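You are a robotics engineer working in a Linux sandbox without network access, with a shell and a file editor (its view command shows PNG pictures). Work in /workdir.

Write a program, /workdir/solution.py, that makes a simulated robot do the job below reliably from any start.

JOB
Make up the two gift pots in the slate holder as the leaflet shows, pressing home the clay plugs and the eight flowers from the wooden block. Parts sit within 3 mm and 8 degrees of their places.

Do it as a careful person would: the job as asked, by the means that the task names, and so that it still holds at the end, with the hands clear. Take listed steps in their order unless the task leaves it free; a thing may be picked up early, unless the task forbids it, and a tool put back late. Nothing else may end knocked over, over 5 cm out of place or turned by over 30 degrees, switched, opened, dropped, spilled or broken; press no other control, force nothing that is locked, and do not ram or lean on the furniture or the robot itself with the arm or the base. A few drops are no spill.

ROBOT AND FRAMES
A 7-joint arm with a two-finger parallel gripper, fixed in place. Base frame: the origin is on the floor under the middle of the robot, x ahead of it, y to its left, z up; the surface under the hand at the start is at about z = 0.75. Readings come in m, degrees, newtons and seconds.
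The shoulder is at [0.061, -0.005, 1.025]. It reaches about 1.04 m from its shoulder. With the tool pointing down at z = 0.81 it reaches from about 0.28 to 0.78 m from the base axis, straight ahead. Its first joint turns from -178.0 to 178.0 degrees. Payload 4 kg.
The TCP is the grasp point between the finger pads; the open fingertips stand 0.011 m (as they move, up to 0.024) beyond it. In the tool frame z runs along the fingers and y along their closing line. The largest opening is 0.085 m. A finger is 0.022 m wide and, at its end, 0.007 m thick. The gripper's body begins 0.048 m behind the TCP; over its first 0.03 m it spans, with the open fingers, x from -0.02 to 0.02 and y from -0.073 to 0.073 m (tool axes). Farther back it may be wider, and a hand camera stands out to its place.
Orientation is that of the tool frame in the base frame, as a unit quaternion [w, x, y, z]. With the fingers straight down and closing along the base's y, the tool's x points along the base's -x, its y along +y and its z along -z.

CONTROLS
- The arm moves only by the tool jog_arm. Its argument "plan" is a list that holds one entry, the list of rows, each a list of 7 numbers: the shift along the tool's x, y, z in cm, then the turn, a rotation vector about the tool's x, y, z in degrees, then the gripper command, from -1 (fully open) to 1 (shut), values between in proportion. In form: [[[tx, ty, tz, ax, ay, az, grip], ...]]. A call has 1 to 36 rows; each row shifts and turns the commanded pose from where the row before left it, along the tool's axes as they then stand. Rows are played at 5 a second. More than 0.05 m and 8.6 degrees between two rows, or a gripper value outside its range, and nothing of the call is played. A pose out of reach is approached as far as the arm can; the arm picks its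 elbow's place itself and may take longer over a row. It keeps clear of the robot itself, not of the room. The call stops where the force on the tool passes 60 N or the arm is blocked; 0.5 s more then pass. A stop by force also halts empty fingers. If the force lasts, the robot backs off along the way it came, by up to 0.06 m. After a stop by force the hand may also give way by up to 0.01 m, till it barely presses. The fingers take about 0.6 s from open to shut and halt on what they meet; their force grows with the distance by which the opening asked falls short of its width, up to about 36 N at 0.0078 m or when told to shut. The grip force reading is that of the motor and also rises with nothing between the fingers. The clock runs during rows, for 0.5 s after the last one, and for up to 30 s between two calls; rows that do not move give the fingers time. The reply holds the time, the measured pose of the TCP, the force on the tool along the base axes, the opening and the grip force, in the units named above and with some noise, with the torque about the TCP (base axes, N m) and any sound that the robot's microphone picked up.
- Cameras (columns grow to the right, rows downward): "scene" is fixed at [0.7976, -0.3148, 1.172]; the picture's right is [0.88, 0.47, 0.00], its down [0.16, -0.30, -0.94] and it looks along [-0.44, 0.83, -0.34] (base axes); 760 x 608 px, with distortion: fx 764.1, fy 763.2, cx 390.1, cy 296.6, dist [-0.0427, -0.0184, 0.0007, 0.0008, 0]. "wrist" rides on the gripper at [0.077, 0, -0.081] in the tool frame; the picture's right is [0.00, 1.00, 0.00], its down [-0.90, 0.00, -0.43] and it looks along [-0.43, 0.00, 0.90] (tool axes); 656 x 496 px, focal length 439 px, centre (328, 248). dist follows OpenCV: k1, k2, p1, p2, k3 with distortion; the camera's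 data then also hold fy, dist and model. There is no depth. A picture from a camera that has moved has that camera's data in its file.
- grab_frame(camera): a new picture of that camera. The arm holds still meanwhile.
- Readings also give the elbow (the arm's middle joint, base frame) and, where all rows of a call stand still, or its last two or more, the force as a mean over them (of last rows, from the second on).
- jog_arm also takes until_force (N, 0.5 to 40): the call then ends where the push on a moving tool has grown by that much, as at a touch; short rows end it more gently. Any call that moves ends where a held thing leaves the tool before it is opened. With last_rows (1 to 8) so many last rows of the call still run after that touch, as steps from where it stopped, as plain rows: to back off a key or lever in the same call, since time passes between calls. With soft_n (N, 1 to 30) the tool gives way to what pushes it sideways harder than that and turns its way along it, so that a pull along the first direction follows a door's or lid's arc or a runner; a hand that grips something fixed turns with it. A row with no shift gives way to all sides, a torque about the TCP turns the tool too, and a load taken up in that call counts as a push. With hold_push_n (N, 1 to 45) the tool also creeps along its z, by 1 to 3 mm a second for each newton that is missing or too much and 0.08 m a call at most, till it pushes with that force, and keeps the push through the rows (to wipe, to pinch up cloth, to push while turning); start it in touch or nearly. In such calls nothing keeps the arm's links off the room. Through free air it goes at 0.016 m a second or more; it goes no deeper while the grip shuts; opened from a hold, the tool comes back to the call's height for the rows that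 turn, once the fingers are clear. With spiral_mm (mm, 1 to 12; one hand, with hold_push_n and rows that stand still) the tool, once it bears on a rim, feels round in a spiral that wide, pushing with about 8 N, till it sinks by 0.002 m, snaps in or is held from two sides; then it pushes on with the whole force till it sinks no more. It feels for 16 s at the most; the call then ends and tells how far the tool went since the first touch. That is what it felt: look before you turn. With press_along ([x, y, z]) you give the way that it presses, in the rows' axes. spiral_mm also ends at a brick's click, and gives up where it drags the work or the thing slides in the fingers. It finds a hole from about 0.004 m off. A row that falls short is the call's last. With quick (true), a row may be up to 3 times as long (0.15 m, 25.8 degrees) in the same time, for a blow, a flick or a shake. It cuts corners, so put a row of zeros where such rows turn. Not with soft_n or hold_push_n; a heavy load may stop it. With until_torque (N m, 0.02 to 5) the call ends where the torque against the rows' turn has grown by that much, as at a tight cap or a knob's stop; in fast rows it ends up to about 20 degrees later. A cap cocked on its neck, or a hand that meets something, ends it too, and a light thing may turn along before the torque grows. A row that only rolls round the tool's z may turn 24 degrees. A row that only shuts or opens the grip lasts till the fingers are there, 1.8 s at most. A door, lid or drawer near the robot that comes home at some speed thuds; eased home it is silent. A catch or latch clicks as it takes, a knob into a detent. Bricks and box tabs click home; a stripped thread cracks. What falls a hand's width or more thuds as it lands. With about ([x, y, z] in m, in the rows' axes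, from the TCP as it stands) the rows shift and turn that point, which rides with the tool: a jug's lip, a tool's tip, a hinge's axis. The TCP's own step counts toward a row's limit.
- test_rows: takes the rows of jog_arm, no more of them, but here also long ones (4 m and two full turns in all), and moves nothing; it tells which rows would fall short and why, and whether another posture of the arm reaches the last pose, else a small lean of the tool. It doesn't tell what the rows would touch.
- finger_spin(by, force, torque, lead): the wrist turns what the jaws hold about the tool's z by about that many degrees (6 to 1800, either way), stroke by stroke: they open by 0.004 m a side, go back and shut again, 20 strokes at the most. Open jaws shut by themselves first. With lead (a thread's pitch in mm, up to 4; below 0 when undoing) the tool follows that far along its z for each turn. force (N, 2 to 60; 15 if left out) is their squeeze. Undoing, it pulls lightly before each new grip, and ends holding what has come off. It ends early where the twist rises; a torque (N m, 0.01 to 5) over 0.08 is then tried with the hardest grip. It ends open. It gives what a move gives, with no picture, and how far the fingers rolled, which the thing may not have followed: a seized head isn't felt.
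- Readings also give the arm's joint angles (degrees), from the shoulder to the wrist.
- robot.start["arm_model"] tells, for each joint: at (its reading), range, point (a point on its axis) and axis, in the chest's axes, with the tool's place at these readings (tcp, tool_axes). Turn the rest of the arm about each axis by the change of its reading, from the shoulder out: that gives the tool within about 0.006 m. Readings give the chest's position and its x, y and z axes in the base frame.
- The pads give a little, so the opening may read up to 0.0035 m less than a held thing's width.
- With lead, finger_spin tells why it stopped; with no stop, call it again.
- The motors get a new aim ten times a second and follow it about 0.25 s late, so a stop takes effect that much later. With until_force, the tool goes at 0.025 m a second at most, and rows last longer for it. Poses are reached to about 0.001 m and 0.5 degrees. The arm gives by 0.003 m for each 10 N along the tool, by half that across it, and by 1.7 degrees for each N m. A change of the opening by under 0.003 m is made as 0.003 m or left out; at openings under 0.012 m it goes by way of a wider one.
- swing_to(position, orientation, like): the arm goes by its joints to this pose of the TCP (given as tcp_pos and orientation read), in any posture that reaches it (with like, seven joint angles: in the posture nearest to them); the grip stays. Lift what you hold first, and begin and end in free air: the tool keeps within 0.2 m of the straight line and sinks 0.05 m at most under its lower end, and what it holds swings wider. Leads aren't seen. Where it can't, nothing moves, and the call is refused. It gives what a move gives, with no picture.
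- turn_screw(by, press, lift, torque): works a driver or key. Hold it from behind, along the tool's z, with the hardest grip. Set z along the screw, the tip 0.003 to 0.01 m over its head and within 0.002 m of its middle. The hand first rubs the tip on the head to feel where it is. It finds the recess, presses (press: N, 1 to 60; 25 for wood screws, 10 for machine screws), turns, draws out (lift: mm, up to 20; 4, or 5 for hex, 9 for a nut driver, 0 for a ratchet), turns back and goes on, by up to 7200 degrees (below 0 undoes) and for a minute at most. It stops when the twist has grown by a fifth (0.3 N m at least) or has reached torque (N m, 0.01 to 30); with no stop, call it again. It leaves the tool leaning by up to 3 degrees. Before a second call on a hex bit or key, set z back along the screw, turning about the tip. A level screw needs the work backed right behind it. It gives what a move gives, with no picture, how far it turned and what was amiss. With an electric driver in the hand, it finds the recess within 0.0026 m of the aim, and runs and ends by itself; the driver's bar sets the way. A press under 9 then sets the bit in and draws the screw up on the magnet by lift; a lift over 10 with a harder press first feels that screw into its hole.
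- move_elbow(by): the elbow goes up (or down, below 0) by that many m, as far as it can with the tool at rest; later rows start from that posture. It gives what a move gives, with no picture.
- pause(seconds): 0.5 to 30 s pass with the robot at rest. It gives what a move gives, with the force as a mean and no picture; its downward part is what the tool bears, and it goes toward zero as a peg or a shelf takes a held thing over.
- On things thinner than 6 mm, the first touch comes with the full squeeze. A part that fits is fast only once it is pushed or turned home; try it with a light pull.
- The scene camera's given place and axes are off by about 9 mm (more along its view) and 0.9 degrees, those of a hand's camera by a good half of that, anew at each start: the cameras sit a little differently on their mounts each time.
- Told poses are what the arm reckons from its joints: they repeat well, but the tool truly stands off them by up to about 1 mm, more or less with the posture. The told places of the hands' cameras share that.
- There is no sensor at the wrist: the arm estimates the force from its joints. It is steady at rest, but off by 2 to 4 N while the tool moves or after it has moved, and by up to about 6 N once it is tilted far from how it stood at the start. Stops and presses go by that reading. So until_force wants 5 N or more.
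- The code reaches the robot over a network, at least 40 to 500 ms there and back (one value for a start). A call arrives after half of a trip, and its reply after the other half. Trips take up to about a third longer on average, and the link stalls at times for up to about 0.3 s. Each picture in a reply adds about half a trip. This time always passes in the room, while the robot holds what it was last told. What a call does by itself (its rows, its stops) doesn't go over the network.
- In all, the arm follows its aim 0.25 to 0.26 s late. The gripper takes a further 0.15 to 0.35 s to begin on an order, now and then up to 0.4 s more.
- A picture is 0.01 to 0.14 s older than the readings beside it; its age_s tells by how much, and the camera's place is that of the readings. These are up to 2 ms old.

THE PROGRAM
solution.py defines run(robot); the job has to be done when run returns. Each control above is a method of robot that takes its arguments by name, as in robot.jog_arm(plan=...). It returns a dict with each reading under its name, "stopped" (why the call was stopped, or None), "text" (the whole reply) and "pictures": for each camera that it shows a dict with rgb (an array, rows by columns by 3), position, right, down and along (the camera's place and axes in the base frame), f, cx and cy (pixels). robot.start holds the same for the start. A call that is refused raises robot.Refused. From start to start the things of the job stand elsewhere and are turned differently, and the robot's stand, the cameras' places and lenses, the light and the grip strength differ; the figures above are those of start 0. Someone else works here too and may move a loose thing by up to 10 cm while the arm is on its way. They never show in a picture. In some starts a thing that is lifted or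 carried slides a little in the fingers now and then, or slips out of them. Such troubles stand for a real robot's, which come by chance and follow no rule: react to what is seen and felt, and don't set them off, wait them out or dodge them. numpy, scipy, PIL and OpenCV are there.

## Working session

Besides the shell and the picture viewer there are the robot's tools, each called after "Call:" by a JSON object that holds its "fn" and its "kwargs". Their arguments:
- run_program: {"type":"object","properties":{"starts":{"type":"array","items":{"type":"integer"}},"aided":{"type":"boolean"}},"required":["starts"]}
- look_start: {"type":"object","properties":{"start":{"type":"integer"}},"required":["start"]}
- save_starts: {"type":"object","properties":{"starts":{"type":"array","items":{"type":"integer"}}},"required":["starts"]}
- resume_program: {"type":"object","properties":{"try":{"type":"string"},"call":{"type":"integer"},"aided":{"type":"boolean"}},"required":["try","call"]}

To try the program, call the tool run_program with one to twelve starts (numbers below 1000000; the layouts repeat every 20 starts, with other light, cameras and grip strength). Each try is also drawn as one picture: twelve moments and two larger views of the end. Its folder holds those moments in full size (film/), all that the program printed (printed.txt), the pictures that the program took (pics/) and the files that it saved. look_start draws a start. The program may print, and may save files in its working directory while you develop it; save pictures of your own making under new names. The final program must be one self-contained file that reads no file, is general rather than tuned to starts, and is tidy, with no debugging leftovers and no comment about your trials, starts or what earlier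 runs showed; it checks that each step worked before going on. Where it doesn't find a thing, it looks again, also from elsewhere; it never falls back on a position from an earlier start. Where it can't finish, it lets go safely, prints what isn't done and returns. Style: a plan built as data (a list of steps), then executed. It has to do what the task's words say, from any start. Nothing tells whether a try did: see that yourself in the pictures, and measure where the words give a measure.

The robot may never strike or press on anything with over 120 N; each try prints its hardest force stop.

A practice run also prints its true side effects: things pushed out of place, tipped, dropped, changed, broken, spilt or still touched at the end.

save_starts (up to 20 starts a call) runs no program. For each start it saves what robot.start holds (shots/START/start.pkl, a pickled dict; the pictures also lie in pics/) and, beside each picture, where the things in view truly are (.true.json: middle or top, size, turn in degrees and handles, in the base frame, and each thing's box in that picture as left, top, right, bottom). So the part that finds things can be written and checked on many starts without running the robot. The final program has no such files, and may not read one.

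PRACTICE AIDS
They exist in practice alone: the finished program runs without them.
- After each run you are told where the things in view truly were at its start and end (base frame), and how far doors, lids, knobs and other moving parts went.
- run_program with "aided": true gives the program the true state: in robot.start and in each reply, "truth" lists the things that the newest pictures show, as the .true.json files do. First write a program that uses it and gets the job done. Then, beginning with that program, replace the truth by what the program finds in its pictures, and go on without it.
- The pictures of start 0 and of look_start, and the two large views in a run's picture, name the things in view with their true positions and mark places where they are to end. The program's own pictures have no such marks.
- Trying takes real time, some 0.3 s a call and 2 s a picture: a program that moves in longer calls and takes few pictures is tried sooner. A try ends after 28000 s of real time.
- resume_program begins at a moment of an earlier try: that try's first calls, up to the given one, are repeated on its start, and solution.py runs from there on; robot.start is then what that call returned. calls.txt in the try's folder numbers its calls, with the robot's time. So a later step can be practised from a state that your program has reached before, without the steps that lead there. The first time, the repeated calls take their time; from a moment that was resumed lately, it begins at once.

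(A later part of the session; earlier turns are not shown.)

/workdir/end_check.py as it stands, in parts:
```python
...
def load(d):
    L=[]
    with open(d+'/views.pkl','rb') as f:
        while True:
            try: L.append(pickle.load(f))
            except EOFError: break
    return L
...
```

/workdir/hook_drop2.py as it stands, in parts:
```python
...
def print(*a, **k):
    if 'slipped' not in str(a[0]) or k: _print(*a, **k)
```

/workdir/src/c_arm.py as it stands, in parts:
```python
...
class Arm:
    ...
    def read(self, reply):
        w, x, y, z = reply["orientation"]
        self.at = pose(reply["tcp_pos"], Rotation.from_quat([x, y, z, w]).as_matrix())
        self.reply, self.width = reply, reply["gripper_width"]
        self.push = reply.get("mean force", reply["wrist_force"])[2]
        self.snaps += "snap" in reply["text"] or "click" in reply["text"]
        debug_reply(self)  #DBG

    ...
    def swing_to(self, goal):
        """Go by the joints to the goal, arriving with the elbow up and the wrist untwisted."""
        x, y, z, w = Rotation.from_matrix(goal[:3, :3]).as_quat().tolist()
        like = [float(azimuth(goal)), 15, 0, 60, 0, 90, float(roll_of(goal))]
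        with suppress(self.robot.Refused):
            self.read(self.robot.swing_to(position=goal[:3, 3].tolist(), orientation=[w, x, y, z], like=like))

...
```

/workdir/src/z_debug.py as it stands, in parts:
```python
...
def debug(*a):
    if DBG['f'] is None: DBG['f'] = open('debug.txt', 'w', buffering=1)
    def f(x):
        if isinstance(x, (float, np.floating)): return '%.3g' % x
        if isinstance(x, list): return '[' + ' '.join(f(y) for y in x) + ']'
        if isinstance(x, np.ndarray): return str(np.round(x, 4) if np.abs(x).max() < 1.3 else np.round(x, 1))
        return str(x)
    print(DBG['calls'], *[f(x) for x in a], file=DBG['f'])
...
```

```bash
cd /workdir && grep -n "PRACTICE\|SETBACK" runs/053_start145/debug.txt | head -20; awk '$1>=268 && $1<=300' runs/053_start145/debug.txt | cut -c1-260
```

```text
272:170 PRACTICE DROP at [ 0.4342 -0.136   0.8633]
275:172 SETBACK the bunny tail slipped out of the fingers
396:255 PRACTICE DROP at [ 0.3868 -0.0492  0.9089]
399:257 SETBACK the bunny tail slipped out of the fingers
443:288 SETBACK the arm was stopped on its way
454:295 SETBACK the arm was stopped on its way
465:302 SETBACK the arm was stopped on its way
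268 choose [ 0.3769 -0.1335  1.073 ] roll -7.16 lean 25 gap 0.227 cost 0.318
269   jog 514 [ 377.4 -134.2 1073.9] F [0.4 1.3 0.3] w 25.9 g 0.2 J [138 119 -30  60  31]
270 fit bunny tail [ 0.3956 -0.088   0.7624] yaw 8.7 tilt 80.4 score 0.717 err [0.6 -1 -0.6] -1.29 85
270 choose [ 0.4021 -0.0298  0.9253] roll -10 lean 25 gap 0.0635 cost 0.0644
271   jog 519 [401.5 -29.2 924.3] F [0.8 0.1 1.9] w 25.9 g 0 J [101 140 -46  24  39]
272 choose [ 0.322  -0.0416  0.9253] roll -66 lean 25 gap 0.0866 cost 0.61
273   jog 522 [321.9 -41.4 926. ] F [0.4 -0.8 -0.3] w 25.9 g 0.1 J [117 135 -41  60 -18]
274 choose [ 0.3676 -0.153   0.9253] roll 11.4 lean 25 gap 0.0845 cost 0.446
275   jog 526 [ 368.  -153.1  924.5] F [1.6 -0.9 -0.2] w 25.9 g 0.1 J [112 139 -24  19  44]
276 fit bunny tail [ 0.3951 -0.087   0.7622] yaw 11.4 tilt 87.3 score 0.916 err [0.1 -0 -0.8] 1.38 85
276 ways [(np.float64(0.7), 13.3) (np.float64(9.9), 3.0) (np.float64(25.7), 22.0)] tilt 0.000115
277   jog 528 [ 368.  -153.1  924.5] F [1.6 -0.9 -0.2] w 25.9 g 0 J [112 139 -24  19  44]
278   jog 533 [ 400.3 -111.4  850.9] F [-0.7 -0.8 1.7] w 25.9 g 0.1 J [148 120  22  39 -78]
279   jog 534 [ 400.6 -111.3  831.2] F [1.4 0.3 1.5] w 25.9 g 0 J [150 121  24  36 -81]
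280   jog 538 [ 400.3 -111.7  782.8] F [-1.3 -0.5 6.6] w 25.9 g 0.5 J [155 124  33  27 -88]
280 centre 0.0212
281   jog 540 [ 398.9 -112.1  783. ] F [-3.6 -1.2 8.1] w 13.1 g 15.9 J [154 124  33  27 -88]
282   jog 542 [ 400.1 -111.6  810.4] F [0 -1.2 -1.2] w 13.1 g 14.4 J [150 123  30  32 -85]
283 hold bunny tail [-61.8 -0.2 22.5] change [0 0 0] 0.000115 truth in hand [-26.1 -0.3 19.4] mine [-25.3 -0.1 20.8] tilt 85
283 choose [0.3515 0.3783 0.8187] roll 37.3 lean 62.3 gap 0.0455 cost 6.31
283 choose [0.3159 0.3783 0.953 ] roll -55.9 lean 25 gap 0.103 cost 0.298
284   jog 547 [340.9 243.7 953.5] F [0.4 -0.5 1.5] w 13.1 g 15 J [  95  117   55   76 -125] out of reach, approached as far as the arm can: row 17 (row 17: joint 1 at its end (1 is at the shoulder); short by 0.004 m and 1.0 degrees)
285   jog 548 [ 340.7  243.9 1003.6] F [-1 -0.1 2.1] w 13.1 g 14.2 J [  89  111   50   81 -119]
286   jog 549 [337.9 261.6 997.3] F [-0.3 -2 1.2] w 13.1 g 14.6 J [  92  111   51   80 -119] out of reach, approached as far as the arm can: row 1 (row 1: joint 1 at its end (1 is at the shoulder); short by 0.01 m and 2.0 degrees)
287   jog 552 [ 400.1 -112.4 1002.8] F [-0.8 -0.6 0.5] w 13.1 g 14.7 J [  76  106   46   89 -113]
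288   jog 555 [336.7 248.3 966.1] F [3 0.2 0.7] w 13.1 g 15 J [  94  116   54   76 -123] out of reach, approached as far as the arm can: row 12 (row 12: joint 1 at its end (1 is at the shoulder); short by 0.034 m and 5.0 degrees)
288 SETBACK the arm was stopped on its way
289   jog 556 [336.8 247.8 966.1] F [2.9 0.2 0.7] w 13.1 g 14.7 J [  94  116   54   76 -123]
289 ===== bunny tail into the green plug, back left
290   jog 557 [336.8 247.8 966.1] F [2.9 0.2 0.7] w 13.1 g 14.8 J [  94  116   54   76 -123] out of reach, approached as far as the arm can: row 1
290 choose [0.3515 0.3783 0.8187] roll 37.3 lean 62.3 gap 0.0455 cost 4.86
290 choose [0.3171 0.3691 0.953 ] roll -40.1 lean 25 gap 0.114 cost 0.312
291   jog 559 [337.3 249.1 966. ] F [2.8 0.6 0.6] w 13.1 g 14.8 J [  94  115   54   76 -123] out of reach, approached as far as the arm can: row 3 (row 3: joint 1 at its end (1 is at the shoulder); short by 0.02 m and 6.0 degrees)
292   jog 560 [337.4 249.  966.1] F [2.9 0.6 0.6] w 13.1 g 14.7 J [  94  115   54   76 -123]
293   jog 560 [337.9 250.6 966.1] F [2.5 1.1 0.3] w 13.1 g 14.6 J [  94  115   54   76 -123] out of reach, approached as far as the arm can: row 1 (row 1: joint 1 at its end (1 is at the shoulder); short by 0.019 m and 6.0 degrees)
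294   jog 562 [336.7 247.1 966.3] F [1.5 1.7 -0.2] w 13.1 g 14.4 J [  93  116   53   76 -123]
295   jog 562 [335.7 250.9 966.4] F [0.7 -0.1 0.4] w 13.1 g 14.7 J [  92  116   55   77 -124] out of reach, approached as far as the arm can: row 1 (row 1: joint 1 at its end (1 is at the shoulder); short by 0.017 m and 5.0 degrees)
295 SETBACK the arm was stopped on its way
296   jog 564 [335.7 250.8 966.4] F [0.7 -0.1 0.4] w 13.1 g 14.8 J [  92  116   55   77 -124]
296 ===== bunny tail into the green plug, back left
297   jog 565 [335.6 250.8 966.4] F [0.8 1.1 0.3] w 13.1 g 14.6 J [  93  116   54   75 -123] out of reach, approached as far as the arm can: row 1
297 choose [0.3515 0.3783 0.8187] roll 37.3 lean 62.3 gap 0.0455 cost 4.85
297 choose [0.3159 0.3783 0.953 ] roll -55.9 lean 25 gap 0.103 cost 0.309
298   jog 566 [337.2 252.8 966.4] F [-0.3 0 0.4] w 13.1 g 15 J [  94  116   54   75 -122] out of reach, approached as far as the arm can: row 3 (row 3: joint 1 at its end (1 is at the shoulder); short by 0.031 m and 5.0 degrees)
299   jog 567 [337.1 252.7 966.4] F [-0.3 0.1 0.4] w 13.1 g 14.5 J [  94  116   54   75 -122]
300   jog 568 [337.4 253.9 967.5] F [-1 -0.1 -0.9] w 13.1 g 14.3 J [  94  116   54   75 -122] out of reach, approached as far as the arm can: row 1 (row 1: joint 1 at its end (1 is at the shoulder); short by 0.031 m and 5.0 degrees)
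```

```bash
cd /workdir && for s in 142 143 144 145; do echo == $s; grep -E "PRACTICE|SETBACK|^[0-9]+ fit (bunny|statice|cotton|straw)|ways" runs/053_start$s/debug.txt | sed -e 's/ sprig//; s/ tail//' | cut -c1-150; done | head -150
```

```text
== 142
25 SETBACK the fingers did not get the white pot
134 PRACTICE DROP at [0.4781 0.4672 0.8731]
136 SETBACK the bunny slipped out of the fingers
148 fit bunny [0.4781 0.4446 0.7818] yaw 11.5 tilt 48.6 score 0.813 err [1.1 -0.4 -1.2] 27.5 50
154 fit bunny [0.4773 0.4444 0.7816] yaw 12.5 tilt 50.3 score 0.843 err [0.3 -0.6 -1.4] 28.5 50
154 ways [(np.float64(32.4), 13.3) (np.float64(9.0), 3.0) (np.float64(27.3), 22.0)] tilt 0.000115
173 fit bunny [0.4051 0.3886 0.7624] yaw 24.5 tilt 85.5 score 0.908 err [0.1 1.6 -0.6] -14.5 85
179 fit bunny [0.4049 0.3875 0.762 ] yaw 25.2 tilt 86.7 score 0.935 err [-0.1 0.5 -1] -13.8 85
179 ways [(np.float64(0.6), 13.3) (np.float64(8.7), 3.0) (np.float64(25.3), 22.0)] tilt 0.000115
226 PRACTICE DROP at [0.4693 0.4087 0.9235]
228 SETBACK the bunny slipped out of the fingers
240 fit bunny [0.4976 0.4318 0.7639] yaw 7.2 tilt 81.3 score 0.845 err [-0.4 1.8 0.9] 2.22 85
246 fit bunny [0.4978 0.4313 0.7612] yaw 6.4 tilt 90.0 score 0.856 err [-0.2 1.3 -1.8] 1.4 85
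246 ways [(np.float64(42.0), 13.3) (np.float64(8.7), 3.0) (np.float64(68.8), 22.0)] tilt 0.000115
265 fit bunny [0.4043 0.381  0.7626] yaw 6.3 tilt 85.9 score 0.902 err [0.3 1 -0.4] 2.28 85
271 fit bunny [0.404  0.38   0.7625] yaw 6.2 tilt 85.6 score 0.929 err [0 -0 -0.5] 2.16 85
271 ways [(np.float64(0.4), 13.3) (np.float64(8.5), 3.0) (np.float64(25.4), 22.0)] tilt 0.000115
311 SETBACK the bunny sticks in the flower block
326 PRACTICE DROP at [0.3981 0.4653 0.9188]
328 SETBACK the bunny slipped out of the fingers
340 fit bunny [0.4207 0.4473 0.7627] yaw 51.1 tilt 84.8 score 0.874 err [0.7 0.3 -0.3] 3.14 85
346 fit bunny [0.42   0.4469 0.7615] yaw 54.3 tilt 86.8 score 0.901 err [0 -0.1 -1.5] 6.3 85
346 ways [(np.float64(43.9), 13.3) (np.float64(16.1), 3.0) (np.float64(25.1), 22.0)] tilt 24
365 fit bunny [0.362  0.4221 0.7629] yaw 52.2 tilt 83.4 score 0.91 err [1 0.1 -0.1] -9.8 85
371 fit bunny [0.3615 0.422  0.763 ] yaw 58.6 tilt 85.5 score 0.938 err [0.5 0 0] -3.42 85
371 ways [(np.float64(0.7), 13.3) (np.float64(8.7), 3.0) (np.float64(25.2), 22.0)] tilt 0.000115
411 fit statice [0.1936 0.7316 0.9013] yaw 3.9 tilt 49.8 score 0.00833 err [-294 452 103] -14.1 1
417 fit statice [0.1357 0.8953 0.7584] yaw 30.5 tilt 81.7 score 0.0598 err [-352 615 -39.6] 12.5 1
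423 fit statice [0.1336 0.8942 0.7821] yaw -29.1 tilt 107.8 score 0.133 err [-354 614 -15.9] 12.9 1
429 fit statice [0.1489 0.8971 0.7557] yaw 27.4 tilt 106.0 score 0.183 err [-339 617 -42.3] 9.41 1
435 fit statice [0.4978 0.2014 0.8015] yaw 0.1 tilt 6.6 score 0.479 err [-1.2 0.4 3.5] 21.1 3
441 fit statice [0.4985 0.2016 0.8033] yaw -0.0 tilt 2.1 score 0.459 err [-0.5 0.6 5.3] 21 3
441 ways [(np.float64(0.1), 15.2) (np.float64(8.4), 3.0) (np.float64(25.5), 15.0)] tilt 0.000115
449 PRACTICE DROP at [0.4919 0.2292 0.8565]
451 SETBACK the statice slipped out of the fingers
463 fit statice [0.4967 0.1988 0.7879] yaw 8.7 tilt 83.2 score 0.73 err [0.7 -0.2 -1.1] 0.658 84
469 fit statice [0.4963 0.1989 0.7869] yaw 8.5 tilt 85.3 score 0.891 err [0.3 -0.1 -2.1] 0.512 84
469 ways [(np.float64(0.8), 15.2) (np.float64(8.7), 3.0) (np.float64(25.1), 15.0)] tilt 0.000115
499 SETBACK the stem of the statice has missed its hole
530 PRACTICE DROP at [0.492  0.4669 0.9016]
532 SETBACK the statice slipped out of the fingers
544 fit statice [0.4967 0.4631 0.7857] yaw 16.1 tilt 58.0 score 0.649 err [1.7 -0.9 -0.3] -13.9 64
550 fit statice [0.4965 0.4626 0.7835] yaw 18.0 tilt 60.7 score 0.729 err [1.5 -1.4 -2.5] -12 64
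550 ways [(np.float64(30.9), 15.2) (np.float64(10.2), 3.0) (np.float64(65.7), 15.0)] tilt 0.000115
569 fit statice [0.4084 0.3833 0.7636] yaw 42.1 tilt 78.8 score 0.806 err [1.4 -0.7 -0.4] -5.86 84
575 fit statice [0.4079 0.3834 0.7632] yaw 40.7 tilt 78.0 score 0.85 err [0.9 -0.6 -0.8] -7.28 84
575 ways [(np.float64(0.8), 15.2) (np.float64(8.7), 3.0) (np.float64(25.1), 15.0)] tilt 0.000115
616 PRACTICE DROP at [0.4485 0.3622 0.8865]
618 SETBACK the statice slipped out of the fingers
630 fit statice [0.4744 0.3473 0.7639] yaw 43.3 tilt 80.5 score 0.841 err [0.4 0.3 -0.1] -29.7 84
636 fit statice [0.4734 0.3472 0.7634] yaw 43.8 tilt 80.9 score 0.867 err [-0.6 0.2 -0.6] -29.2 84
636 ways [(np.float64(37.1), 15.2) (np.float64(8.7), 3.0) (np.float64(61.9), 15.0)] tilt 0.000115
657 fit statice [0.4199 0.366  0.7632] yaw 18.7 tilt 83.5 score 0.843 err [0.9 0 -0.8] -23.3 84
663 fit statice [0.4195 0.3659 0.764 ] yaw 15.1 tilt 81.5 score 0.886 err [0.5 -0.1 -0] -26.9 84
663 ways [(np.float64(1.3), 15.2) (np.float64(8.5), 3.0) (np.float64(25.4), 15.0)] tilt 0.000115
703 PRACTICE DROP at [0.5599 0.4472 0.8973]
705 SETBACK the cotton boll slipped out of the fingers
717 fit cotton boll [0.6074 0.4284 0.7611] yaw 65.5 tilt 88.2 score 0.896 err [1.4 0.4 1.1] -4.53 90
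723 fit cotton boll [0.6067 0.428  0.7619] yaw 61.6 tilt 86.9 score 0.91 err [0.7 -0 1.9] -8.35 90
723 ways [(np.float64(45.9), 20.3) (np.float64(11.7), 3.0) (np.float64(29.1), 21.0)] tilt 12
727 SETBACK something is in the way to the cotton boll
739 fit cotton boll [0.6076 0.4281 0.7605] yaw 63.9 tilt 87.7 score 0.893 err [1.6 0.1 0.5] -6.06 90
745 fit cotton boll [0.6069 0.4279 0.7615] yaw 64.0 tilt 87.7 score 0.863 err [0.9 -0.1 1.5] -5.97 90
745 ways [(np.float64(48.0), 20.3) (np.float64(11.9), 3.0) (np.float64(29.2), 21.0)] tilt 12
749 SETBACK something is in the way to the cotton boll
761 fit cotton boll [0.608  0.428  0.7613] yaw 64.3 tilt 87.9 score 0.893 err [2 -0 1.3] -5.71 90
767 fit cotton boll [0.6066 0.428  0.7618] yaw 61.3 tilt 86.8 score 0.903 err [0.6 0 1.8] -8.69 90
767 ways [(np.float64(46.1), 20.3) (np.float64(11.7), 3.0) (np.float64(29.2), 21.0)] tilt 12
771 SETBACK something is in the way to the cotton boll
784 PRACTICE DROP at [0.4611 0.4747 0.901 ]
786 SETBACK the straw flower slipped out of the fingers
798 fit straw flower [0.2957 0.4662 0.7641] yaw -50.7 tilt 83.4 score 0.82 err [0.7 0.2 -0.9] 25.3 84
804 fit straw flower [0.2953 0.4656 0.7643] yaw -52.4 tilt 84.4 score 0.844 err [0.3 -0.4 -0.7] 23.6 84
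804 ways [(np.float64(1.9), 20.3) (np.float64(8.4), 3.0) (np.float64(25.5), 21.0)] tilt 6
826 SETBACK the straw flower does not go in
== 143
126 PRACTICE DROP at [0.4288 0.3428 0.8507]
128 SETBACK the bunny slipped out of the fingers
140 fit bunny [0.3967 0.3625 0.7638] yaw 48.9 tilt 82.6 score 0.909 err [0.7 1.5 0.8] -13.1 85
146 fit bunny [0.3965 0.3617 0.7636] yaw 54.0 tilt 85.2 score 0.908 err [0.5 0.7 0.6] -8 85
146 ways [(np.float64(44.7), 13.3) (np.float64(8.7), 3.0) (np.float64(65.4), 22.0)] tilt 0.000115
165 fit bunny [0.2569 0.4707 0.7628] yaw -38.5 tilt 85.3 score 0.922 err [0.9 0.7 -0.2] -10.5 85
171 fit bunny [0.2563 0.4703 0.7634] yaw -36.3 tilt 84.9 score 0.938 err [0.3 0.3 0.4] -8.33 85
171 ways [(np.float64(0.6), 13.3) (np.float64(8.6), 3.0) (np.float64(25.2), 22.0)] tilt 0.000115
210 PRACTICE DROP at [0.5006 0.3972 0.8628]
212 SETBACK the bunny slipped out of the fingers
224 fit bunny [0.5206 0.3799 0.778 ] yaw 17.9 tilt 59.5 score 0.689 err [1.6 -0.1 -1] 29.9 58
230 fit bunny [0.519  0.3799 0.7784] yaw 16.6 tilt 57.8 score 0.787 err [-0 -0.1 -0.6] 28.6 58
230 ways [(np.float64(35.0), 13.3) (np.float64(8.7), 3.0) (np.float64(26.0), 22.0)] tilt 0.000115
249 fit bunny [0.2368 0.4656 0.7622] yaw -55.9 tilt 84.6 score 0.919 err [0.8 0.6 -0.8] 17.1 85
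255 fit bunny [0.2363 0.4652 0.7634] yaw -60.8 tilt 86.4 score 0.926 err [0.3 0.2 0.4] 12.2 85
255 ways [(np.float64(0.5), 13.3) (np.float64(8.5), 3.0) (np.float64(25.4), 22.0)] tilt 0.000115
296 PRACTICE DROP at [0.4695 0.3649 0.9079]
298 SETBACK the bunny slipped out of the fingers
310 fit bunny [0.4628 0.4062 0.7624] yaw 10.3 tilt 86.2 score 0.899 err [0.8 2.2 -0.6] -2.75 85
316 fit bunny [0.4625 0.4054 0.7631] yaw 9.6 tilt 84.4 score 0.926 err [0.5 1.4 0.1] -3.43 85
316 ways [(np.float64(10.7), 13.3) (np.float64(8.5), 3.0) (np.float64(25.4), 22.0)] tilt 0.000115
335 fit bunny [0.2468 0.4571 0.7619] yaw 9.8 tilt 85.4 score 0.909 err [0.8 1.1 -1.1] -3.16 85
341 fit bunny [0.2466 0.4563 0.7619] yaw 9.8 tilt 86.0 score 0.89 err [0.6 0.3 -1.1] -3.19 85
341 ways [(np.float64(0.3), 13.3) (np.float64(8.3), 3.0) (np.float64(25.6), 22.0)] tilt 0.000115
383 PRACTICE DROP at [0.3714 0.4983 0.8877]
385 SETBACK the statice slipped out of the fingers
397 fit statice [0.4361 0.5742 0.7636] yaw -28.7 tilt 79.3 score 0.847 err [1.1 1.2 -0.4] -6.74 84
403 fit statice [0.4356 0.5733 0.763 ] yaw -30.0 tilt 81.5 score 0.867 err [0.6 0.3 -1] -8.03 84
403 ways [(np.float64(5.3), 15.2) (np.float64(8.1), 3.0) (np.float64(29.6), 15.0)] tilt 0.000115
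442 fit statice [0.3472 0.522  0.8086] yaw -163.5 tilt 153.8 score 0.0225 err [0.2 -5 -42.4] -20.5 0
448 fit statice [0.6435 0.5886 0.7944] yaw 89.6 tilt 160.5 score 0.0373 err [116 261 -3.6] 13.6 1
454 fit statice [0.152  0.9253 0.7599] yaw -19.6 tilt 108.5 score 0.0823 err [-195 398 -91.1] 3.4 0
460 fit statice [0.1479 0.914  0.777 ] yaw -12.6 tilt 149.4 score 0.0691 err [-199 387 -74] 10.4 0
466 fit statice [0.536  0.252  0.7981] yaw 0.3 tilt 8.3 score 0.468 err [-1 1 0.1] -15.7 1
472 fit statice [0.5422 0.2437 0.8003] yaw 1.3 tilt 17.7 score 0.38 err [5.2 -7.3 2.3] -14.7 1
478 fit statice [0.5403 0.2388 0.8001] yaw 3.5 tilt 33.4 score 0.169 err [3.3 -12.2 2.1] -12.5 1
484 fit statice [0.5369 0.2507 0.7971] yaw -0.0 tilt 2.3 score 0.203 err [-0.1 -0.3 -0.9] -16 1
490 fit statice [0.579  0.2678 0.8926] yaw -1.8 tilt 29.4 score 0.197 err [42 16.8 94.6] -17.8 1
490 SETBACK the statice is not to be seen
505 PRACTICE DROP at [0.4937 0.3659 0.8391]
507 SETBACK the statice slipped out of the fingers
519 fit statice [0.5042 0.4018 0.7622] yaw -13.5 tilt 84.6 score 0.864 err [1.2 0.8 -1.8] -0.487 84
525 fit statice [0.5035 0.4008 0.7634] yaw -12.0 tilt 79.6 score 0.899 err [0.5 -0.2 -0.6] 1.01 84
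525 ways [(np.float64(2.0), 15.2) (np.float64(8.3), 3.0) (np.float64(26.2), 15.0)] tilt 0.000115
564 PRACTICE DROP at [0.4109 0.5181 0.887 ]
566 SETBACK the statice slipped out of the fingers
578 fit statice [0.4111 0.5247 0.7861] yaw -1.9 tilt 59.5 score 0.795 err [2.1 0.7 0.1] 18.1 64
584 fit statice [0.4104 0.5242 0.7855] yaw -2.1 tilt 61.8 score 0.8 err [1.4 0.2 -0.5] 17.9 64
584 ways [(np.float64(35.1), 15.2) (np.float64(8.9), 3.0) (np.float64(71.8), 15.0)] tilt 0.000115
603 fit statice [0.222  0.5071 0.765 ] yaw -20.2 tilt 74.5 score 0.834 err [1 2.1 1] 22.8 84
609 fit statice [0.2215 0.5061 0.7639] yaw -23.8 tilt 80.9 score 0.88 err [0.5 1.1 -0.1] 19.2 84
609 ways [(np.float64(0.1), 15.2) (np.float64(8.1), 3.0) (np.float64(25.8), 15.0)] tilt 0.000115
648 PRACTICE DROP at [0.5276 0.4067 0.8957]
650 SETBACK the cotton boll slipped out of the fingers
662 fit cotton boll [0.6749 0.48   0.757 ] yaw 54.3 tilt 99.4 score 0.259 err [197 89 -8] 17.3 84
668 fit cotton boll [0.4782 0.3914 0.7657] yaw -43.0 tilt 79.3 score 0.845 err [0.2 0.4 0.7] -20 84
674 fit cotton boll [0.475  0.3904 0.7631] yaw -76.5 tilt 91.5 score 0.76 err [-3 -0.6 -1.9] 6.49 84
674 ways [(np.float64(46.4), 20.3) (np.float64(8.3), 3.0) (np.float64(27.4), 21.0)] tilt 0.000115
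693 fit cotton boll [0.2566 0.4888 0.7644] yaw -24.1 tilt 84.1 score 0.385 err [0.6 0.8 -0.6] 15.9 84
699 fit cotton boll [0.2564 0.4887 0.7648] yaw -24.2 tilt 84.9 score 0.916 err [0.4 0.7 -0.2] 15.8 84
699 ways [(np.float64(0.0), 20.3) (np.float64(8.0), 3.0) (np.float64(25.8), 21.0)] tilt 0.000115
738 PRACTICE DROP at [0.4516 0.4976 0.8869]
740 SETBACK the straw flower slipped out of the fingers
752 fit straw flower [0.4218 0.493  0.7869] yaw -22.5 tilt 71.1 score 0.792 err [0.8 1 -0.1] 1.49 73
758 fit straw flower [0.4212 0.4926 0.7871] yaw -23.6 tilt 72.4 score 0.837 err [0.2 0.6 0.1] 0.381 73
758 ways [(np.float64(50.9), 20.3) (np.float64(9.9), 3.0) (np.float64(39.8), 21.0)] tilt 6
778 fit straw flower [0.2028 0.5329 0.7688] yaw -30.7 tilt 75.2 score 0.549 err [1.8 0.9 3.8] 29.3 84
784 fit straw flower [0.2009 0.5325 0.7644] yaw -41.5 tilt 85.0 score 0.826 err [-0.1 0.5 -0.6] 18.5 84
784 ways [(np.float64(0.4), 20.3) (np.float64(8.3), 3.0) (np.float64(25.5), 21.0)] tilt 0.000115
== 144
117 PRACTICE DROP at [0.4332 0.2526 0.9237]
119 SETBACK the bunny slipped out of the fingers
131 fit bunny [0.4605 0.2824 0.7625] yaw -33.8 tilt 85.5 score 0.923 err [1.5 1.4 -0.5] 6.16 85
```

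```bash
cd /workdir && awk '$1>=165 && $1<=270' runs/053_start145/debug.txt | grep -E "jog|=====|SETB" | sed -e 's/F \[[^]]*\]//; s/ w [^J]*J/ J/' | cut -c1-150 | awk '{print}' | awk 'NR%1==0' | head -110
```

```text
165   jog 323 [ 443.2 -262.5  840.8]  J [ 40 101 -31  52  32]
166   jog 324 [ 443.  -262.6  852.7]  J [ 41 100 -30  53  31]
168   jog 326 [ 443.  -262.9  868.7]  J [ 42  99 -29  55  30]
170   jog 329 [ 432.9 -136.5 1000.8]  J [ 48  99 -14  70   6]
171   jog 331 [ 432.9 -136.5 1000.8]  J [ 48  99 -14  70   6] heard: thud
172   jog 332 [ 432.9 -136.5 1000.8]  J [ 48  99 -14  70   6]
172 SETBACK the bunny tail slipped out of the fingers
173   jog 334 [ 432.9 -136.5 1000.8]  J [ 48  99 -14  70   6]
174   jog 335 [ 432.9 -136.5 1000.8]  J [ 48  99 -14  70   6]
174 ===== bunny tail into the green plug, front
175   jog 336 [ 432.9 -136.6 1000.8]  J [ 35  99 -10  68   1] out of reach, approached as far as the arm can: row 1
176   jog 339 [ 437.1 -214.6 1053.5]  J [ 37 111  -1  44   1]
178   jog 343 [ 382.4   43.9 1003.2]  J [  6 130  12  37 -22]
180   jog 346 [ 466.2  -46.9 1072.8]  J [ 16 110   8  49 -16]
182   jog 349 [ 309.9  -74.6 1072.7]  J [  2 123  23  64 -60]
184   jog 352 [ 402.5 -223.8 1073.2]  J [ 52 111   7  49  -3]
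186   jog 357 [ 435.9 -107.9  933.5]  J [ 44 132 -21  20  23]
188   jog 360 [ 339.5 -106.9  934.5]  J [106 139   0  28 -44]
190   jog 364 [ 389.7 -212.7  933.6]  J [ 60 131 -10  20  -3]
192   jog 367 [ 389.7 -212.8  933.5]  J [ 60 131 -10  20  -3]
193   jog 371 [ 429.3 -141.9  856.5]  J [ 61 114 -41  54 -49]
194   jog 372 [ 429.8 -141.9  838.2]  J [ 58 114 -44  52 -47]
195   jog 376 [ 430.2 -141.7  787.2]  J [ 53 117 -52  46 -40]
196   jog 379 [ 430.1 -141.6  787.3]  J [ 53 117 -52  46 -40]
197   jog 380 [ 430.2 -142.1  817.3]  J [ 56 115 -47  50 -44]
199   jog 384 [551.4 -63.8 863.1]  J [ 51  93 -38  62 -42]
201   jog 385 [551.8 -70.1 848. ]  J [ 51  94 -40  60 -40]
202   jog 389 [551.2 -70.8 786.7]  J [ 46  96 -44  53 -36] stopped in row 18: the force on the tool changed by as much as was asked; the commanded pos
203   jog 391 [552.4 -70.2 786.8]  J [ 46  96 -44  53 -36]
204   jog 393 [552.3 -69.8 856.7]  J [ 50  93 -38  61 -41]
205   jog 396 [ 572.5   58.6 1072.9]  J [ 63  84  -7  65 -45]
207   jog 400 [ 420.5  -22.1 1072. ]  J [ 63 112  38  69 -84]
209   jog 403 [ 539.  -153.2 1072.6]  J [ 84  98  52  67 -40]
211   jog 408 [548.9 -38.3 926. ]  J [100 117  70  48 -56]
213   jog 410 [447.9 -75.3 925. ]  J [ 93 133  70  41 -72]
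215   jog 413 [ 524.8 -154.5  926. ]  J [101 117  70  47 -57]
217   jog 416 [ 524.9 -154.5  926. ]  J [101 117  70  47 -57]
218   jog 422 [ 548.6 -115.2  852.4]  J [94 93 69 86 52]
219   jog 423 [ 548.5 -114.9  832. ]  J [95 94 71 84 52]
220   jog 426 [ 548.7 -115.1  782.9]  J [98 95 76 81 49]
221   jog 429 [ 548.7 -114.8  783.3]  J [98 96 76 80 49]
222   jog 430 [ 548.2 -114.7  812.9]  J [96 95 73 83 50]
224   jog 435 [ 256.9 -147.9  952.2]  J [ 56 134  44  70  12]
226   jog 441 [ 278.9 -130.2  838.3]  J [131  95  36 104 -25]
227   jog 442 [ 279.2 -130.4  818.3]  J [132  95  38 103 -26]
228   jog 446 [ 299.  -130.7  834.1]  J [106 137  57  47 -33]
229   jog 447 [ 298.5 -130.2  854. ]  J [101 135  52  50 -29]
230   jog 452 [ 422.1  206.4 1000.6]  J [107  96  32  75 -36]
232   jog 455 [422.6  84.  957.5]  J [106 110  31  63 -35]
234   jog 456 [422.1  83.3 918.8]  J [110 115  35  56 -39]
236   jog 458 [421.4  83.  916.9]  J [110 115  36  56 -39]
237   jog 461 [422.   83.6 896.9]  J [113 117  38  53 -42]
238   jog 462 [422.   83.5 896.7]  J [113 117  38  53 -42]
239   jog 463 [421.7  83.4 896.6]  J [113 117  38  53 -42]
240   jog 465 [421.6  83.1 895.6]  J [113 117  39  53 -42] heard: snap
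241   jog 467 [421.4  83.  895.8]  J [113 117  38  53 -42]
242   jog 468 [420.2  83.2 962.4]  J [104 111  31  63 -36]
243 ===== bunny tail into the green plug, back left
244   jog 471 [420.3  83.3 962.9]  J [148 110   8  56  -9] out of reach, approached as far as the arm can: row 1
245   jog 472 [420.3  83.3 963.1]  J [148 110   8  56  -9]
246   jog 476 [ 494.7 -202.8  928.7]  J [149  91  18  62 -17]
248   jog 477 [ 492.  -202.4  889.5]  J [151  94  19  56 -19]
249   jog 481 [ 492.8 -202.2  840.2]  J [150  98  25  50 -24]
250   jog 483 [ 492.8 -202.2  840.3]  J [150  98  25  50 -24]
251   jog 484 [ 492.4 -202.5  852.4]  J [149  97  24  52 -23]
253   jog 486 [ 493.1 -202.6  868.5]  J [148  96  24  54 -23]
255   jog 489 [386.6 -48.4 999.4]  J [136 110   6  65 -25]
256   jog 491 [386.6 -48.4 999.4]  J [136 110   6  65 -25] heard: thud
257   jog 493 [386.6 -48.4 999.4]  J [136 110   6  65 -25]
257 SETBACK the bunny tail slipped out of the fingers
258   jog 494 [386.6 -48.4 999.4]  J [136 110   6  65 -25]
259   jog 495 [386.6 -48.4 999.4]  J [136 110   6  65 -25]
259 ===== bunny tail into the green plug, back left
260   jog 496 [386.6 -48.4 999.4]  J [136 110   6  65 -25] out of reach, approached as far as the arm can: row 1
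261   jog 499 [ 435.5 -214.8 1053.5]  J [141 111  -3  44   5]
263   jog 505 [ 382.9   43.3 1003.2]  J [132 131 -44  55  48]
265   jog 507 [ 401.    43.5 1073.3]  J [136 119 -39  67  41]
267   jog 511 [ 264.9   -1.6 1073.6]  J [153 122 -26  88   2]
269   jog 514 [ 377.4 -134.2 1073.9]  J [138 119 -30  60  31]
```

```bash
cd /workdir && python3 - <<'E'
import pickle
s=pickle.load(open('shots/0/start.pkl','rb')) if __import__('os').path.exists('shots/0/start.pkl') else None
import glob
if s is None: s=pickle.load(open(sorted(glob.glob('shots/*/start.pkl'))[0],'rb'))
print(s['arm_model'])
E
head -5 runs/053_start145/calls.txt | cut -c1-300; python3 - <<'E'
import glob,re,numpy as np
for run in ['040','050','053','048','049']:
  for d in sorted(glob.glob(f'/workdir/runs/{run}_*')):
    try: L=open(d+'/debug.txt').read()
    except: continue
    J=np.array([[int(x) for x in m.split()] for m in re.findall(r' J \[([^\]]*)\]',L)])
    if len(J): print(d[-12:], 'max|J3|',abs(J[:,0]).max(),'share>60 %.2f'%(abs(J[:,0])>60).mean(), 'J5 max',abs(J[:,2]).max(),'ends',len(re.findall('at its end',L)), 'j1', len(re.findall('joint 1 at its end',L)))
E
```

```text
{'at': [7.57, 11.27, -30.17, 89.23, 5.71, 80.99, 141.82], 'range': [[-175.0, 175.0], [-126.0, 126.0], [-175.0, 175.0], [2.0, 145.0], [-175.0, 175.0], [-117.0, 117.0], [-175.0, 175.0]], 'point': [[0.06, 0.0, -0.1284], [0.0607, -0.0053, 0.0], [0.1023, -0.0062, 0.2063], [0.1392, 0.0042, 0.4133], [0.2973, 0.1365, 0.3814], [0.3795, 0.2012, 0.3649], [0.3795, 0.2015, 0.1975]], 'axis': [[0.0, 0.0, 1.0], [-0.1318, 0.9913, 0.0], [-0.1938, -0.0258, -0.9807], [-0.6025, 0.792, 0.0983], [-0.7768, -0.6102, 0.1558], [-0.6178, 0.7864, -0.0001], [-0.0007, -0.0004, 1.0]], 'slides': [False, False, False, False, False, False, False], 'tcp': [0.3796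, 0.2015, 0.0554], 'tool_axes': [[-1.0, 0.0005, -0.0007], [0.0005, 1.0, 0.0004], [0.0007, 0.0004, -1.0]]}
1 2.5 s jog_arm
2 7.6 s swing_to
3 9.8 s jog_arm
4 9.8 s grab_frame
5 12.6 s swing_to
050_start133 max|J3| 42 share>60 0.00 J5 max 26 ends 0 j1 0
050_start138 max|J3| 46 share>60 0.00 J5 max 27 ends 0 j1 0
050_start140 max|J3| 85 share>60 0.01 J5 max 122 ends 0 j1 0
053_start142 max|J3| 107 share>60 0.04 J5 max 74 ends 0 j1 0
053_start143 max|J3| 74 share>60 0.01 J5 max 49 ends 0 j1 0
053_start144 max|J3| 78 share>60 0.03 J5 max 61 ends 0 j1 0
053_start145 max|J3| 155 share>60 0.35 J5 max 76 ends 12 j1 12
```

```bash
cd /workdir && sed -n 280,295p runs/053_start145/calls.txt; cat > solution.py <<'E'
import numpy as np
from scipy.spatial.transform import Rotation
def run(robot):
    def show(tag, r): print(tag, np.round(r['tcp_pos'],3), np.round(r['joint angles']).astype(int), r['stopped'], 't', r['t'])
    r = robot.start; show('start', r)
    def swing(tag, pos, ori, like):
        try:
            q = robot.swing_to(position=list(map(float,pos)), orientation=list(ori), like=list(map(float,like))); show(tag, q); print(q['text'][-300:]); return q
        except robot.Refused as e: print(tag, 'refused', e)
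    p = np.array(r['tcp_pos']); az = np.degrees(np.arctan2(p[1], p[0]-0.06))
    J = r['joint angles']
    r2 = robot.jog_arm(plan=[[[0,0,-4,0,0,0,0.85]]*4]); show('up', r2)
    p = np.array(r2['tcp_pos'])
    swing('in place', p, r2['orientation'], [az, 15, 0, 60, 0, 90, -80])
E
```

```text
280 537.6 s jog_arm
281 540.4 s jog_arm
282 542.0 s jog_arm
283 542.0 s grab_frame
284 546.8 s jog_arm
285 548.1 s jog_arm
286 548.9 s jog_arm
287 552.0 s jog_arm
288 555.1 s jog_arm
289 556.2 s jog_arm
290 557.1 s move_elbow
291 558.6 s jog_arm
292 559.8 s jog_arm
293 560.5 s jog_arm
294 561.7 s jog_arm
295 562.5 s jog_arm
```

Call:
{"fn": "resume_program", "kwargs": {"try": "053_start145", "call": 283}}

```text
start 145: the program ran to its end; ended at 544 s after 2 calls; force stops 0; side effects: gift tail is still touched; picture: runs/054_start145/film.png
truly, at the start (base frame, m): slate pot holder middle [0.419, 0.043, 0.774], turned -82.0 degrees; white gift pot middle [0.456, 0.404, 0.776], turned 180.0 degrees; blue gift pot middle [0.309, 0.287, 0.786], turned -60.0 degrees; green clay plug middle [0.613, 0.154, 0.788], turned 151.0 degrees; wired bunny tail middle [0.393, -0.202, 0.801], turned -90.0 degrees; wired bunny tail middle [0.443, -0.262, 0.801], turned -90.0 degrees; wired bunny tail middle [0.493, -0.203, 0.801], turned -90.0 degrees; wired cotton boll middle [0.542, -0.262, 0.815], turned -90.0 degrees; brown clay plug middle [0.365, 0.412, 0.772], turned -108.0 degrees; wired statice sprig middle [0.393, -0.262, 0.798], turned -90.0 degrees; wired statice sprig middle [0.443, -0.202, 0.798], turned -90.0 degrees; wired statice sprig middle [0.493, -0.262, 0.798], turned -90.0 degrees; wired straw flower middle [0.542, -0.202, 0.814],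 turned -90.0 degrees; statice sprig middle [0.591, 0.499, 0.793], turned 180.0 degrees; grey project board middle [0.469, 0.018, 0.754], turned -90.0 degrees
truly, at the end (base frame, m): slate pot holder middle [0.419, 0.043, 0.774], turned -82.0 degrees; white gift pot middle [0.412, 0.094, 0.796], turned 129.0 degrees; blue gift pot middle [0.427, -0.008, 0.796], turned -111.0 degrees; green clay plug middle [0.412, 0.094, 0.802], turned 162.0 degrees; wired bunny tail middle [0.393, -0.202, 0.801], turned -90.0 degrees; wired bunny tail middle [0.422, 0.083, 0.854], turned -149.0 degrees; wired bunny tail middle [0.394, -0.086, 0.951], turned -170.0 degrees; wired cotton boll middle [0.542, -0.262, 0.815], turned -90.0 degrees; brown clay plug middle [0.427, -0.008, 0.802], turned 158.0 degrees; wired statice sprig middle [0.393, -0.262, 0.798], turned -90.0 degrees; wired statice sprig middle [0.443, -0.202, 0.798], turned -90.0 degrees; wired statice sprig middle [0.493, -0.262, 0.798], turned -90.0 degrees; wired straw flower middle [0.542, -0.202, 0.814], turned -90.0 degrees; flower block middle [0.468, -0.232, 0.771], turned -90.0 degrees; grey project board middle [0.469, 0.018, 0.754], turned -90.0 degrees; gift pot pair leaflet middle [0.765, 0.0, 0.883], turned -90.0 degrees
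start [ 0.4   -0.112  0.81 ] [136 -32 150 123  30  32 -85] None t 542.0
up [ 0.399 -0.112  0.97 ] [121 -14 135 110  12  60 -69] None t 543.9
in place refused it found no way there; nothing moved
```

```bash
cd /workdir && cat > solution.py <<'E'
import numpy as np
from scipy.spatial.transform import Rotation
def run(robot):
    def show(tag, r): print(tag, np.round(r['tcp_pos'],3), np.round(r['joint angles']).astype(int), r['stopped'], 't', r['t'], 'elbow', np.round(r['elbow'],2))
    r = robot.start; show('start', r)
    def swing(tag, pos, ori, like):
        try:
            q = robot.swing_to(position=list(map(float,pos)), orientation=list(ori), like=list(map(float,like))); show(tag, q); return q
        except robot.Refused as e: print(tag, 'refused', e)
    r = robot.jog_arm(plan=[[[0,0,-4,0,0,0,0.85]]*4]); show('up', r)
    p = np.array(r['tcp_pos']); o = r['orientation']; az = np.degrees(np.arctan2(p[1], p[0]-0.06))
    swing('raised', p+[0,0,0.06], o, [az, 15, 0, 110, 0, 60, -60])
    for k in (100, 70, 40, 0):
        J = np.array(r['joint angles']); 
        q = swing(f'step {k}', p, o, [az+k, 0, k, J[3], 0, J[5], J[6]])
        r = q or r
E
```

```text
(no output)
```

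Call:
{"fn": "resume_program", "kwargs": {"try": "053_start145", "call": 283}}

```text
start 145: the program ran to its end; ended at 545 s after 6 calls; force stops 0; side effects: gift tail is still touched; picture: runs/055_start145/film.png
truly, at the start (base frame, m): slate pot holder middle [0.419, 0.043, 0.774], turned -82.0 degrees; white gift pot middle [0.456, 0.404, 0.776], turned 180.0 degrees; blue gift pot middle [0.309, 0.287, 0.786], turned -60.0 degrees; green clay plug middle [0.613, 0.154, 0.788], turned 151.0 degrees; wired bunny tail middle [0.393, -0.202, 0.801], turned -90.0 degrees; wired bunny tail middle [0.443, -0.262, 0.801], turned -90.0 degrees; wired bunny tail middle [0.493, -0.203, 0.801], turned -90.0 degrees; wired cotton boll middle [0.542, -0.262, 0.815], turned -90.0 degrees; brown clay plug middle [0.365, 0.412, 0.772], turned -108.0 degrees; wired statice sprig middle [0.393, -0.262, 0.798], turned -90.0 degrees; wired statice sprig middle [0.443, -0.202, 0.798], turned -90.0 degrees; wired statice sprig middle [0.493, -0.262, 0.798], turned -90.0 degrees; wired straw flower middle [0.542, -0.202, 0.814], turned -90.0 degrees; statice sprig middle [0.591, 0.499, 0.793], turned 180.0 degrees; grey project board middle [0.469, 0.018, 0.754], turned -90.0 degrees
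truly, at the end (base frame, m): slate pot holder middle [0.419, 0.043, 0.774], turned -82.0 degrees; white gift pot middle [0.412, 0.094, 0.796], turned 129.0 degrees; blue gift pot middle [0.427, -0.008, 0.796], turned -111.0 degrees; green clay plug middle [0.412, 0.094, 0.802], turned 162.0 degrees; wired bunny tail middle [0.393, -0.202, 0.801], turned -90.0 degrees; wired bunny tail middle [0.422, 0.083, 0.854], turned -149.0 degrees; wired bunny tail middle [0.394, -0.086, 0.95], turned -171.0 degrees; wired cotton boll middle [0.542, -0.262, 0.815], turned -90.0 degrees; brown clay plug middle [0.427, -0.008, 0.802], turned 158.0 degrees; wired statice sprig middle [0.393, -0.262, 0.798], turned -90.0 degrees; wired statice sprig middle [0.443, -0.202, 0.798], turned -90.0 degrees; wired statice sprig middle [0.493, -0.262, 0.798], turned -90.0 degrees; wired straw flower middle [0.542, -0.202, 0.814], turned -90.0 degrees; flower block middle [0.468, -0.232, 0.771], turned -90.0 degrees; grey project board middle [0.469, 0.018, 0.754], turned -90.0 degrees; gift pot pair leaflet middle [0.765, 0.0, 0.883], turned -90.0 degrees
start [ 0.4   -0.112  0.81 ] [136 -32 150 123  30  32 -85] None t 542.0 elbow [ 0.23 -0.14  1.38]
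up [ 0.399 -0.111  0.97 ] [123 -14 137 110  11  60 -68] None t 543.9 elbow [ 0.13 -0.07  1.43]
raised refused it found no way there; nothing moved
step 100 [ 0.399 -0.112  0.97 ] [118 -15 131 110  13  60 -71] None t 545.0 elbow [ 0.12 -0.08  1.43]
step 70 refused it found no way there; nothing moved
step 40 refused it found no way there; nothing moved
step 0 refused it found no way there; nothing moved
```

```bash
cd /workdir && cat > solution.py <<'E'
import numpy as np
from scipy.spatial.transform import Rotation
def run(robot):
    def show(tag, r): print(tag, np.round(r['tcp_pos'],3), np.round(r['joint angles']).astype(int), r['stopped'], 't', r['t'], 'elbow', np.round(r['elbow'],2))
    r = robot.start; show('start', r)
    def swing(tag, pos, ori, like):
        try:
            q = robot.swing_to(position=list(map(float,pos)), orientation=list(ori), **({} if like is None else dict(like=list(map(float,like))))); show(tag, q); return q
        except robot.Refused as e: print(tag, 'refused', e)
    r = robot.jog_arm(plan=[[[0,0,-4,0,0,0,0.85]]*5]); show('up', r)
    o = r['orientation']
    for p in ([0.5,-0.14,1.02],[0.6,-0.17,1.02],[0.32,-0.1,1.02],[0.4,-0.11,1.15],[0.5,-0.14,1.2],[0.3,-0.3,1.1],[0.4,0.1,1.1],[0.3,0.3,1.1],[0.1,0.45,1.1]):
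        az = np.degrees(np.arctan2(p[1], p[0]-0.06))
        if swing(str(p), p, o, [az, 15, 0, 90, 0, 70, -60+az]): break
E
```

```text
(no output)
```

Call:
{"fn": "resume_program", "kwargs": {"try": "053_start145", "call": 283}}

```text
start 145: the program ran to its end; ended at 544 s after 10 calls; force stops 0; side effects: gift tail is still touched; picture: runs/056_start145/film.png
truly, at the start (base frame, m): slate pot holder middle [0.419, 0.043, 0.774], turned -82.0 degrees; white gift pot middle [0.456, 0.404, 0.776], turned 180.0 degrees; blue gift pot middle [0.309, 0.287, 0.786], turned -60.0 degrees; green clay plug middle [0.613, 0.154, 0.788], turned 151.0 degrees; wired bunny tail middle [0.393, -0.202, 0.801], turned -90.0 degrees; wired bunny tail middle [0.443, -0.262, 0.801], turned -90.0 degrees; wired bunny tail middle [0.493, -0.203, 0.801], turned -90.0 degrees; wired cotton boll middle [0.542, -0.262, 0.815], turned -90.0 degrees; brown clay plug middle [0.365, 0.412, 0.772], turned -108.0 degrees; wired statice sprig middle [0.393, -0.262, 0.798], turned -90.0 degrees; wired statice sprig middle [0.443, -0.202, 0.798], turned -90.0 degrees; wired statice sprig middle [0.493, -0.262, 0.798], turned -90.0 degrees; wired straw flower middle [0.542, -0.202, 0.814], turned -90.0 degrees; statice sprig middle [0.591, 0.499, 0.793], turned 180.0 degrees; grey project board middle [0.469, 0.018, 0.754], turned -90.0 degrees
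truly, at the end (base frame, m): slate pot holder middle [0.419, 0.043, 0.774], turned -82.0 degrees; white gift pot middle [0.412, 0.094, 0.796], turned 129.0 degrees; blue gift pot middle [0.427, -0.008, 0.796], turned -111.0 degrees; green clay plug middle [0.412, 0.094, 0.802], turned 162.0 degrees; wired bunny tail middle [0.393, -0.202, 0.801], turned -90.0 degrees; wired bunny tail middle [0.422, 0.083, 0.854], turned -149.0 degrees; wired bunny tail middle [0.394, -0.087, 0.991], turned -171.0 degrees; wired cotton boll middle [0.542, -0.262, 0.815], turned -90.0 degrees; brown clay plug middle [0.427, -0.008, 0.802], turned 158.0 degrees; wired statice sprig middle [0.393, -0.262, 0.798], turned -90.0 degrees; wired statice sprig middle [0.443, -0.202, 0.798], turned -90.0 degrees; wired statice sprig middle [0.493, -0.262, 0.798], turned -90.0 degrees; wired straw flower middle [0.542, -0.202, 0.814], turned -90.0 degrees; flower block middle [0.468, -0.232, 0.771], turned -90.0 degrees; grey project board middle [0.469, 0.018, 0.754], turned -90.0 degrees; gift pot pair leaflet middle [0.765, 0.0, 0.883], turned -90.0 degrees
start [ 0.4   -0.112  0.81 ] [136 -32 150 123  30  32 -85] None t 542.0 elbow [ 0.23 -0.14  1.38]
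up [ 0.399 -0.112  1.011] [120 -11 135 105   8  68 -66] None t 543.6 elbow [ 0.11 -0.06  1.44]
[0.5, -0.14, 1.02] refused it found no way there; nothing moved
[0.6, -0.17, 1.02] refused it found no way there; nothing moved
[0.32, -0.1, 1.02] refused it found no way there; nothing moved
[0.4, -0.11, 1.15] refused it found no way there; nothing moved
[0.5, -0.14, 1.2] refused it found no way there; nothing moved
[0.3, -0.3, 1.1] refused it found no way there; nothing moved
[0.4, 0.1, 1.1] refused it found no way there; nothing moved
[0.3, 0.3, 1.1] refused it found no way there; nothing moved
[0.1, 0.45, 1.1] refused it found no way there; nothing moved
```

```bash
cd /workdir && cat > solution.py <<'E'
import numpy as np
from scipy.spatial.transform import Rotation
def run(robot):
    def show(tag, r): print(tag, np.round(r['tcp_pos'],3), np.round(r['joint angles']).astype(int), r['stopped'], 't', r['t'], 'elbow', np.round(r['elbow'],2))
    r = robot.start; show('start', r)
    def swing(tag, pos, ori, like):
        try:
            q = robot.swing_to(position=list(map(float,pos)), orientation=list(ori), **({} if like is None else dict(like=list(map(float,like))))); show(tag, q); return q
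        except robot.Refused as e: print(tag, 'refused', e)
    r = robot.jog_arm(plan=[[[0,0,-4,0,0,0,0.85]]*5]); show('up', r)
    o = r['orientation']; p = [0.5,-0.14,1.05]; az = -18
    swing('none', p, o, None)
    for j3 in (130, 110, 90, 70, 50, 30, 0, -30):
        for j2 in (-25, 25):
            swing(f'like {j3} {j2}', p, o, [az + j3, j2, j3, 90, 0, 70, -70])
    r = robot.jog_arm(plan=[[[0,0,0,0,0,0,-1]]*5]); show('open', r)
    swing('std', p, o, [az, 15, 0, 60, 0, 90, -70])
E
```

```text
(no output)
```

Call:
{"fn": "resume_program", "kwargs": {"try": "053_start145", "call": 283}}

```text
start 145: the program ran to its end; ended at 565 s after 20 calls; force stops 0; side effects: none; picture: runs/057_start145/film.png
truly, at the start (base frame, m): slate pot holder middle [0.419, 0.043, 0.774], turned -82.0 degrees; white gift pot middle [0.456, 0.404, 0.776], turned 180.0 degrees; blue gift pot middle [0.309, 0.287, 0.786], turned -60.0 degrees; green clay plug middle [0.613, 0.154, 0.788], turned 151.0 degrees; wired bunny tail middle [0.393, -0.202, 0.801], turned -90.0 degrees; wired bunny tail middle [0.443, -0.262, 0.801], turned -90.0 degrees; wired bunny tail middle [0.493, -0.203, 0.801], turned -90.0 degrees; wired cotton boll middle [0.542, -0.262, 0.815], turned -90.0 degrees; brown clay plug middle [0.365, 0.412, 0.772], turned -108.0 degrees; wired statice sprig middle [0.393, -0.262, 0.798], turned -90.0 degrees; wired statice sprig middle [0.443, -0.202, 0.798], turned -90.0 degrees; wired statice sprig middle [0.493, -0.262, 0.798], turned -90.0 degrees; wired straw flower middle [0.542, -0.202, 0.814], turned -90.0 degrees; statice sprig middle [0.591, 0.499, 0.793], turned 180.0 degrees; grey project board middle [0.469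, 0.018, 0.754], turned -90.0 degrees
truly, at the end (base frame, m): slate pot holder middle [0.419, 0.043, 0.774], turned -82.0 degrees; white gift pot middle [0.412, 0.094, 0.796], turned 129.0 degrees; blue gift pot middle [0.427, -0.008, 0.796], turned -111.0 degrees; green clay plug middle [0.412, 0.094, 0.802], turned 162.0 degrees; wired bunny tail middle [0.393, -0.202, 0.801], turned -90.0 degrees; wired bunny tail middle [0.422, 0.083, 0.854], turned -149.0 degrees; wired bunny tail middle [0.46, -0.131, 0.763], turned -166.0 degrees; wired cotton boll middle [0.542, -0.262, 0.815], turned -90.0 degrees; brown clay plug middle [0.427, -0.008, 0.802], turned 158.0 degrees; wired statice sprig middle [0.393, -0.262, 0.798], turned -90.0 degrees; wired statice sprig middle [0.443, -0.202, 0.798], turned -90.0 degrees; wired statice sprig middle [0.493, -0.262, 0.798], turned -90.0 degrees; wired straw flower middle [0.542, -0.202, 0.814], turned -90.0 degrees; flower block middle [0.468, -0.232, 0.771], turned -90.0 degrees; grey project board middle [0.469, 0.018, 0.754], turned -90.0 degrees; gift pot pair leaflet middle [0.765, 0.0, 0.883], turned -90.0 degrees
start [ 0.4   -0.112  0.81 ] [136 -32 150 123  30  32 -85] None t 542.0 elbow [ 0.23 -0.14  1.38]
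up [ 0.399 -0.112  1.011] [120 -11 135 105   8  67 -66] None t 543.6 elbow [ 0.11 -0.06  1.44]
none [ 0.5  -0.14  1.05] [128 -27 130  81  21  82 -76] None t 545.4 elbow [ 0.19 -0.14  1.4 ]
like 130 -25 [ 0.5  -0.14  1.05] [128 -27 130  81  21  82 -76] None t 546.2 elbow [ 0.19 -0.14  1.4 ]
like 130 25 [ 0.5  -0.14  1.05] [137 -23 146  80  13  80 -69] None t 547.7 elbow [ 0.19 -0.1   1.41]
like 110 -25 [ 0.5  -0.14  1.05] [124 -30 121  81  25  83 -80] None t 549.5 elbow [ 0.19 -0.16  1.39]
like 110 25 [ 0.5  -0.14  1.05] [137 -23 146  81  13  80 -69] None t 551.4 elbow [ 0.19 -0.1   1.41]
like 90 -25 [ 0.5  -0.14  1.05] [118 -46  90  81  47  96 -99] None t 554.6 elbow [ 0.21 -0.26  1.32]
like 90 25 refused it found no way there; nothing moved
like 70 -25 refused it found no way there; nothing moved
like 70 25 refused it found no way there; nothing moved
like 50 -25 refused it found no way there; nothing moved
like 50 25 refused it found no way there; nothing moved
like 30 -25 refused it found no way there; nothing moved
like 30 25 refused it found no way there; nothing moved
like 0 -25 refused it found no way there; nothing moved
like 0 25 refused it found no way there; nothing moved
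like -30 -25 refused it found no way there; nothing moved
like -30 25 refused it found no way there; nothing moved
open [ 0.5  -0.14  1.05] [118 -46  90  81  47  96 -99] None t 557.4 elbow [ 0.21 -0.26  1.32]
std [ 0.5  -0.14  1.05] [-25  22 -11  79   4  79 -64] None t 564.5 elbow [ 0.2  -0.07  1.42]
```

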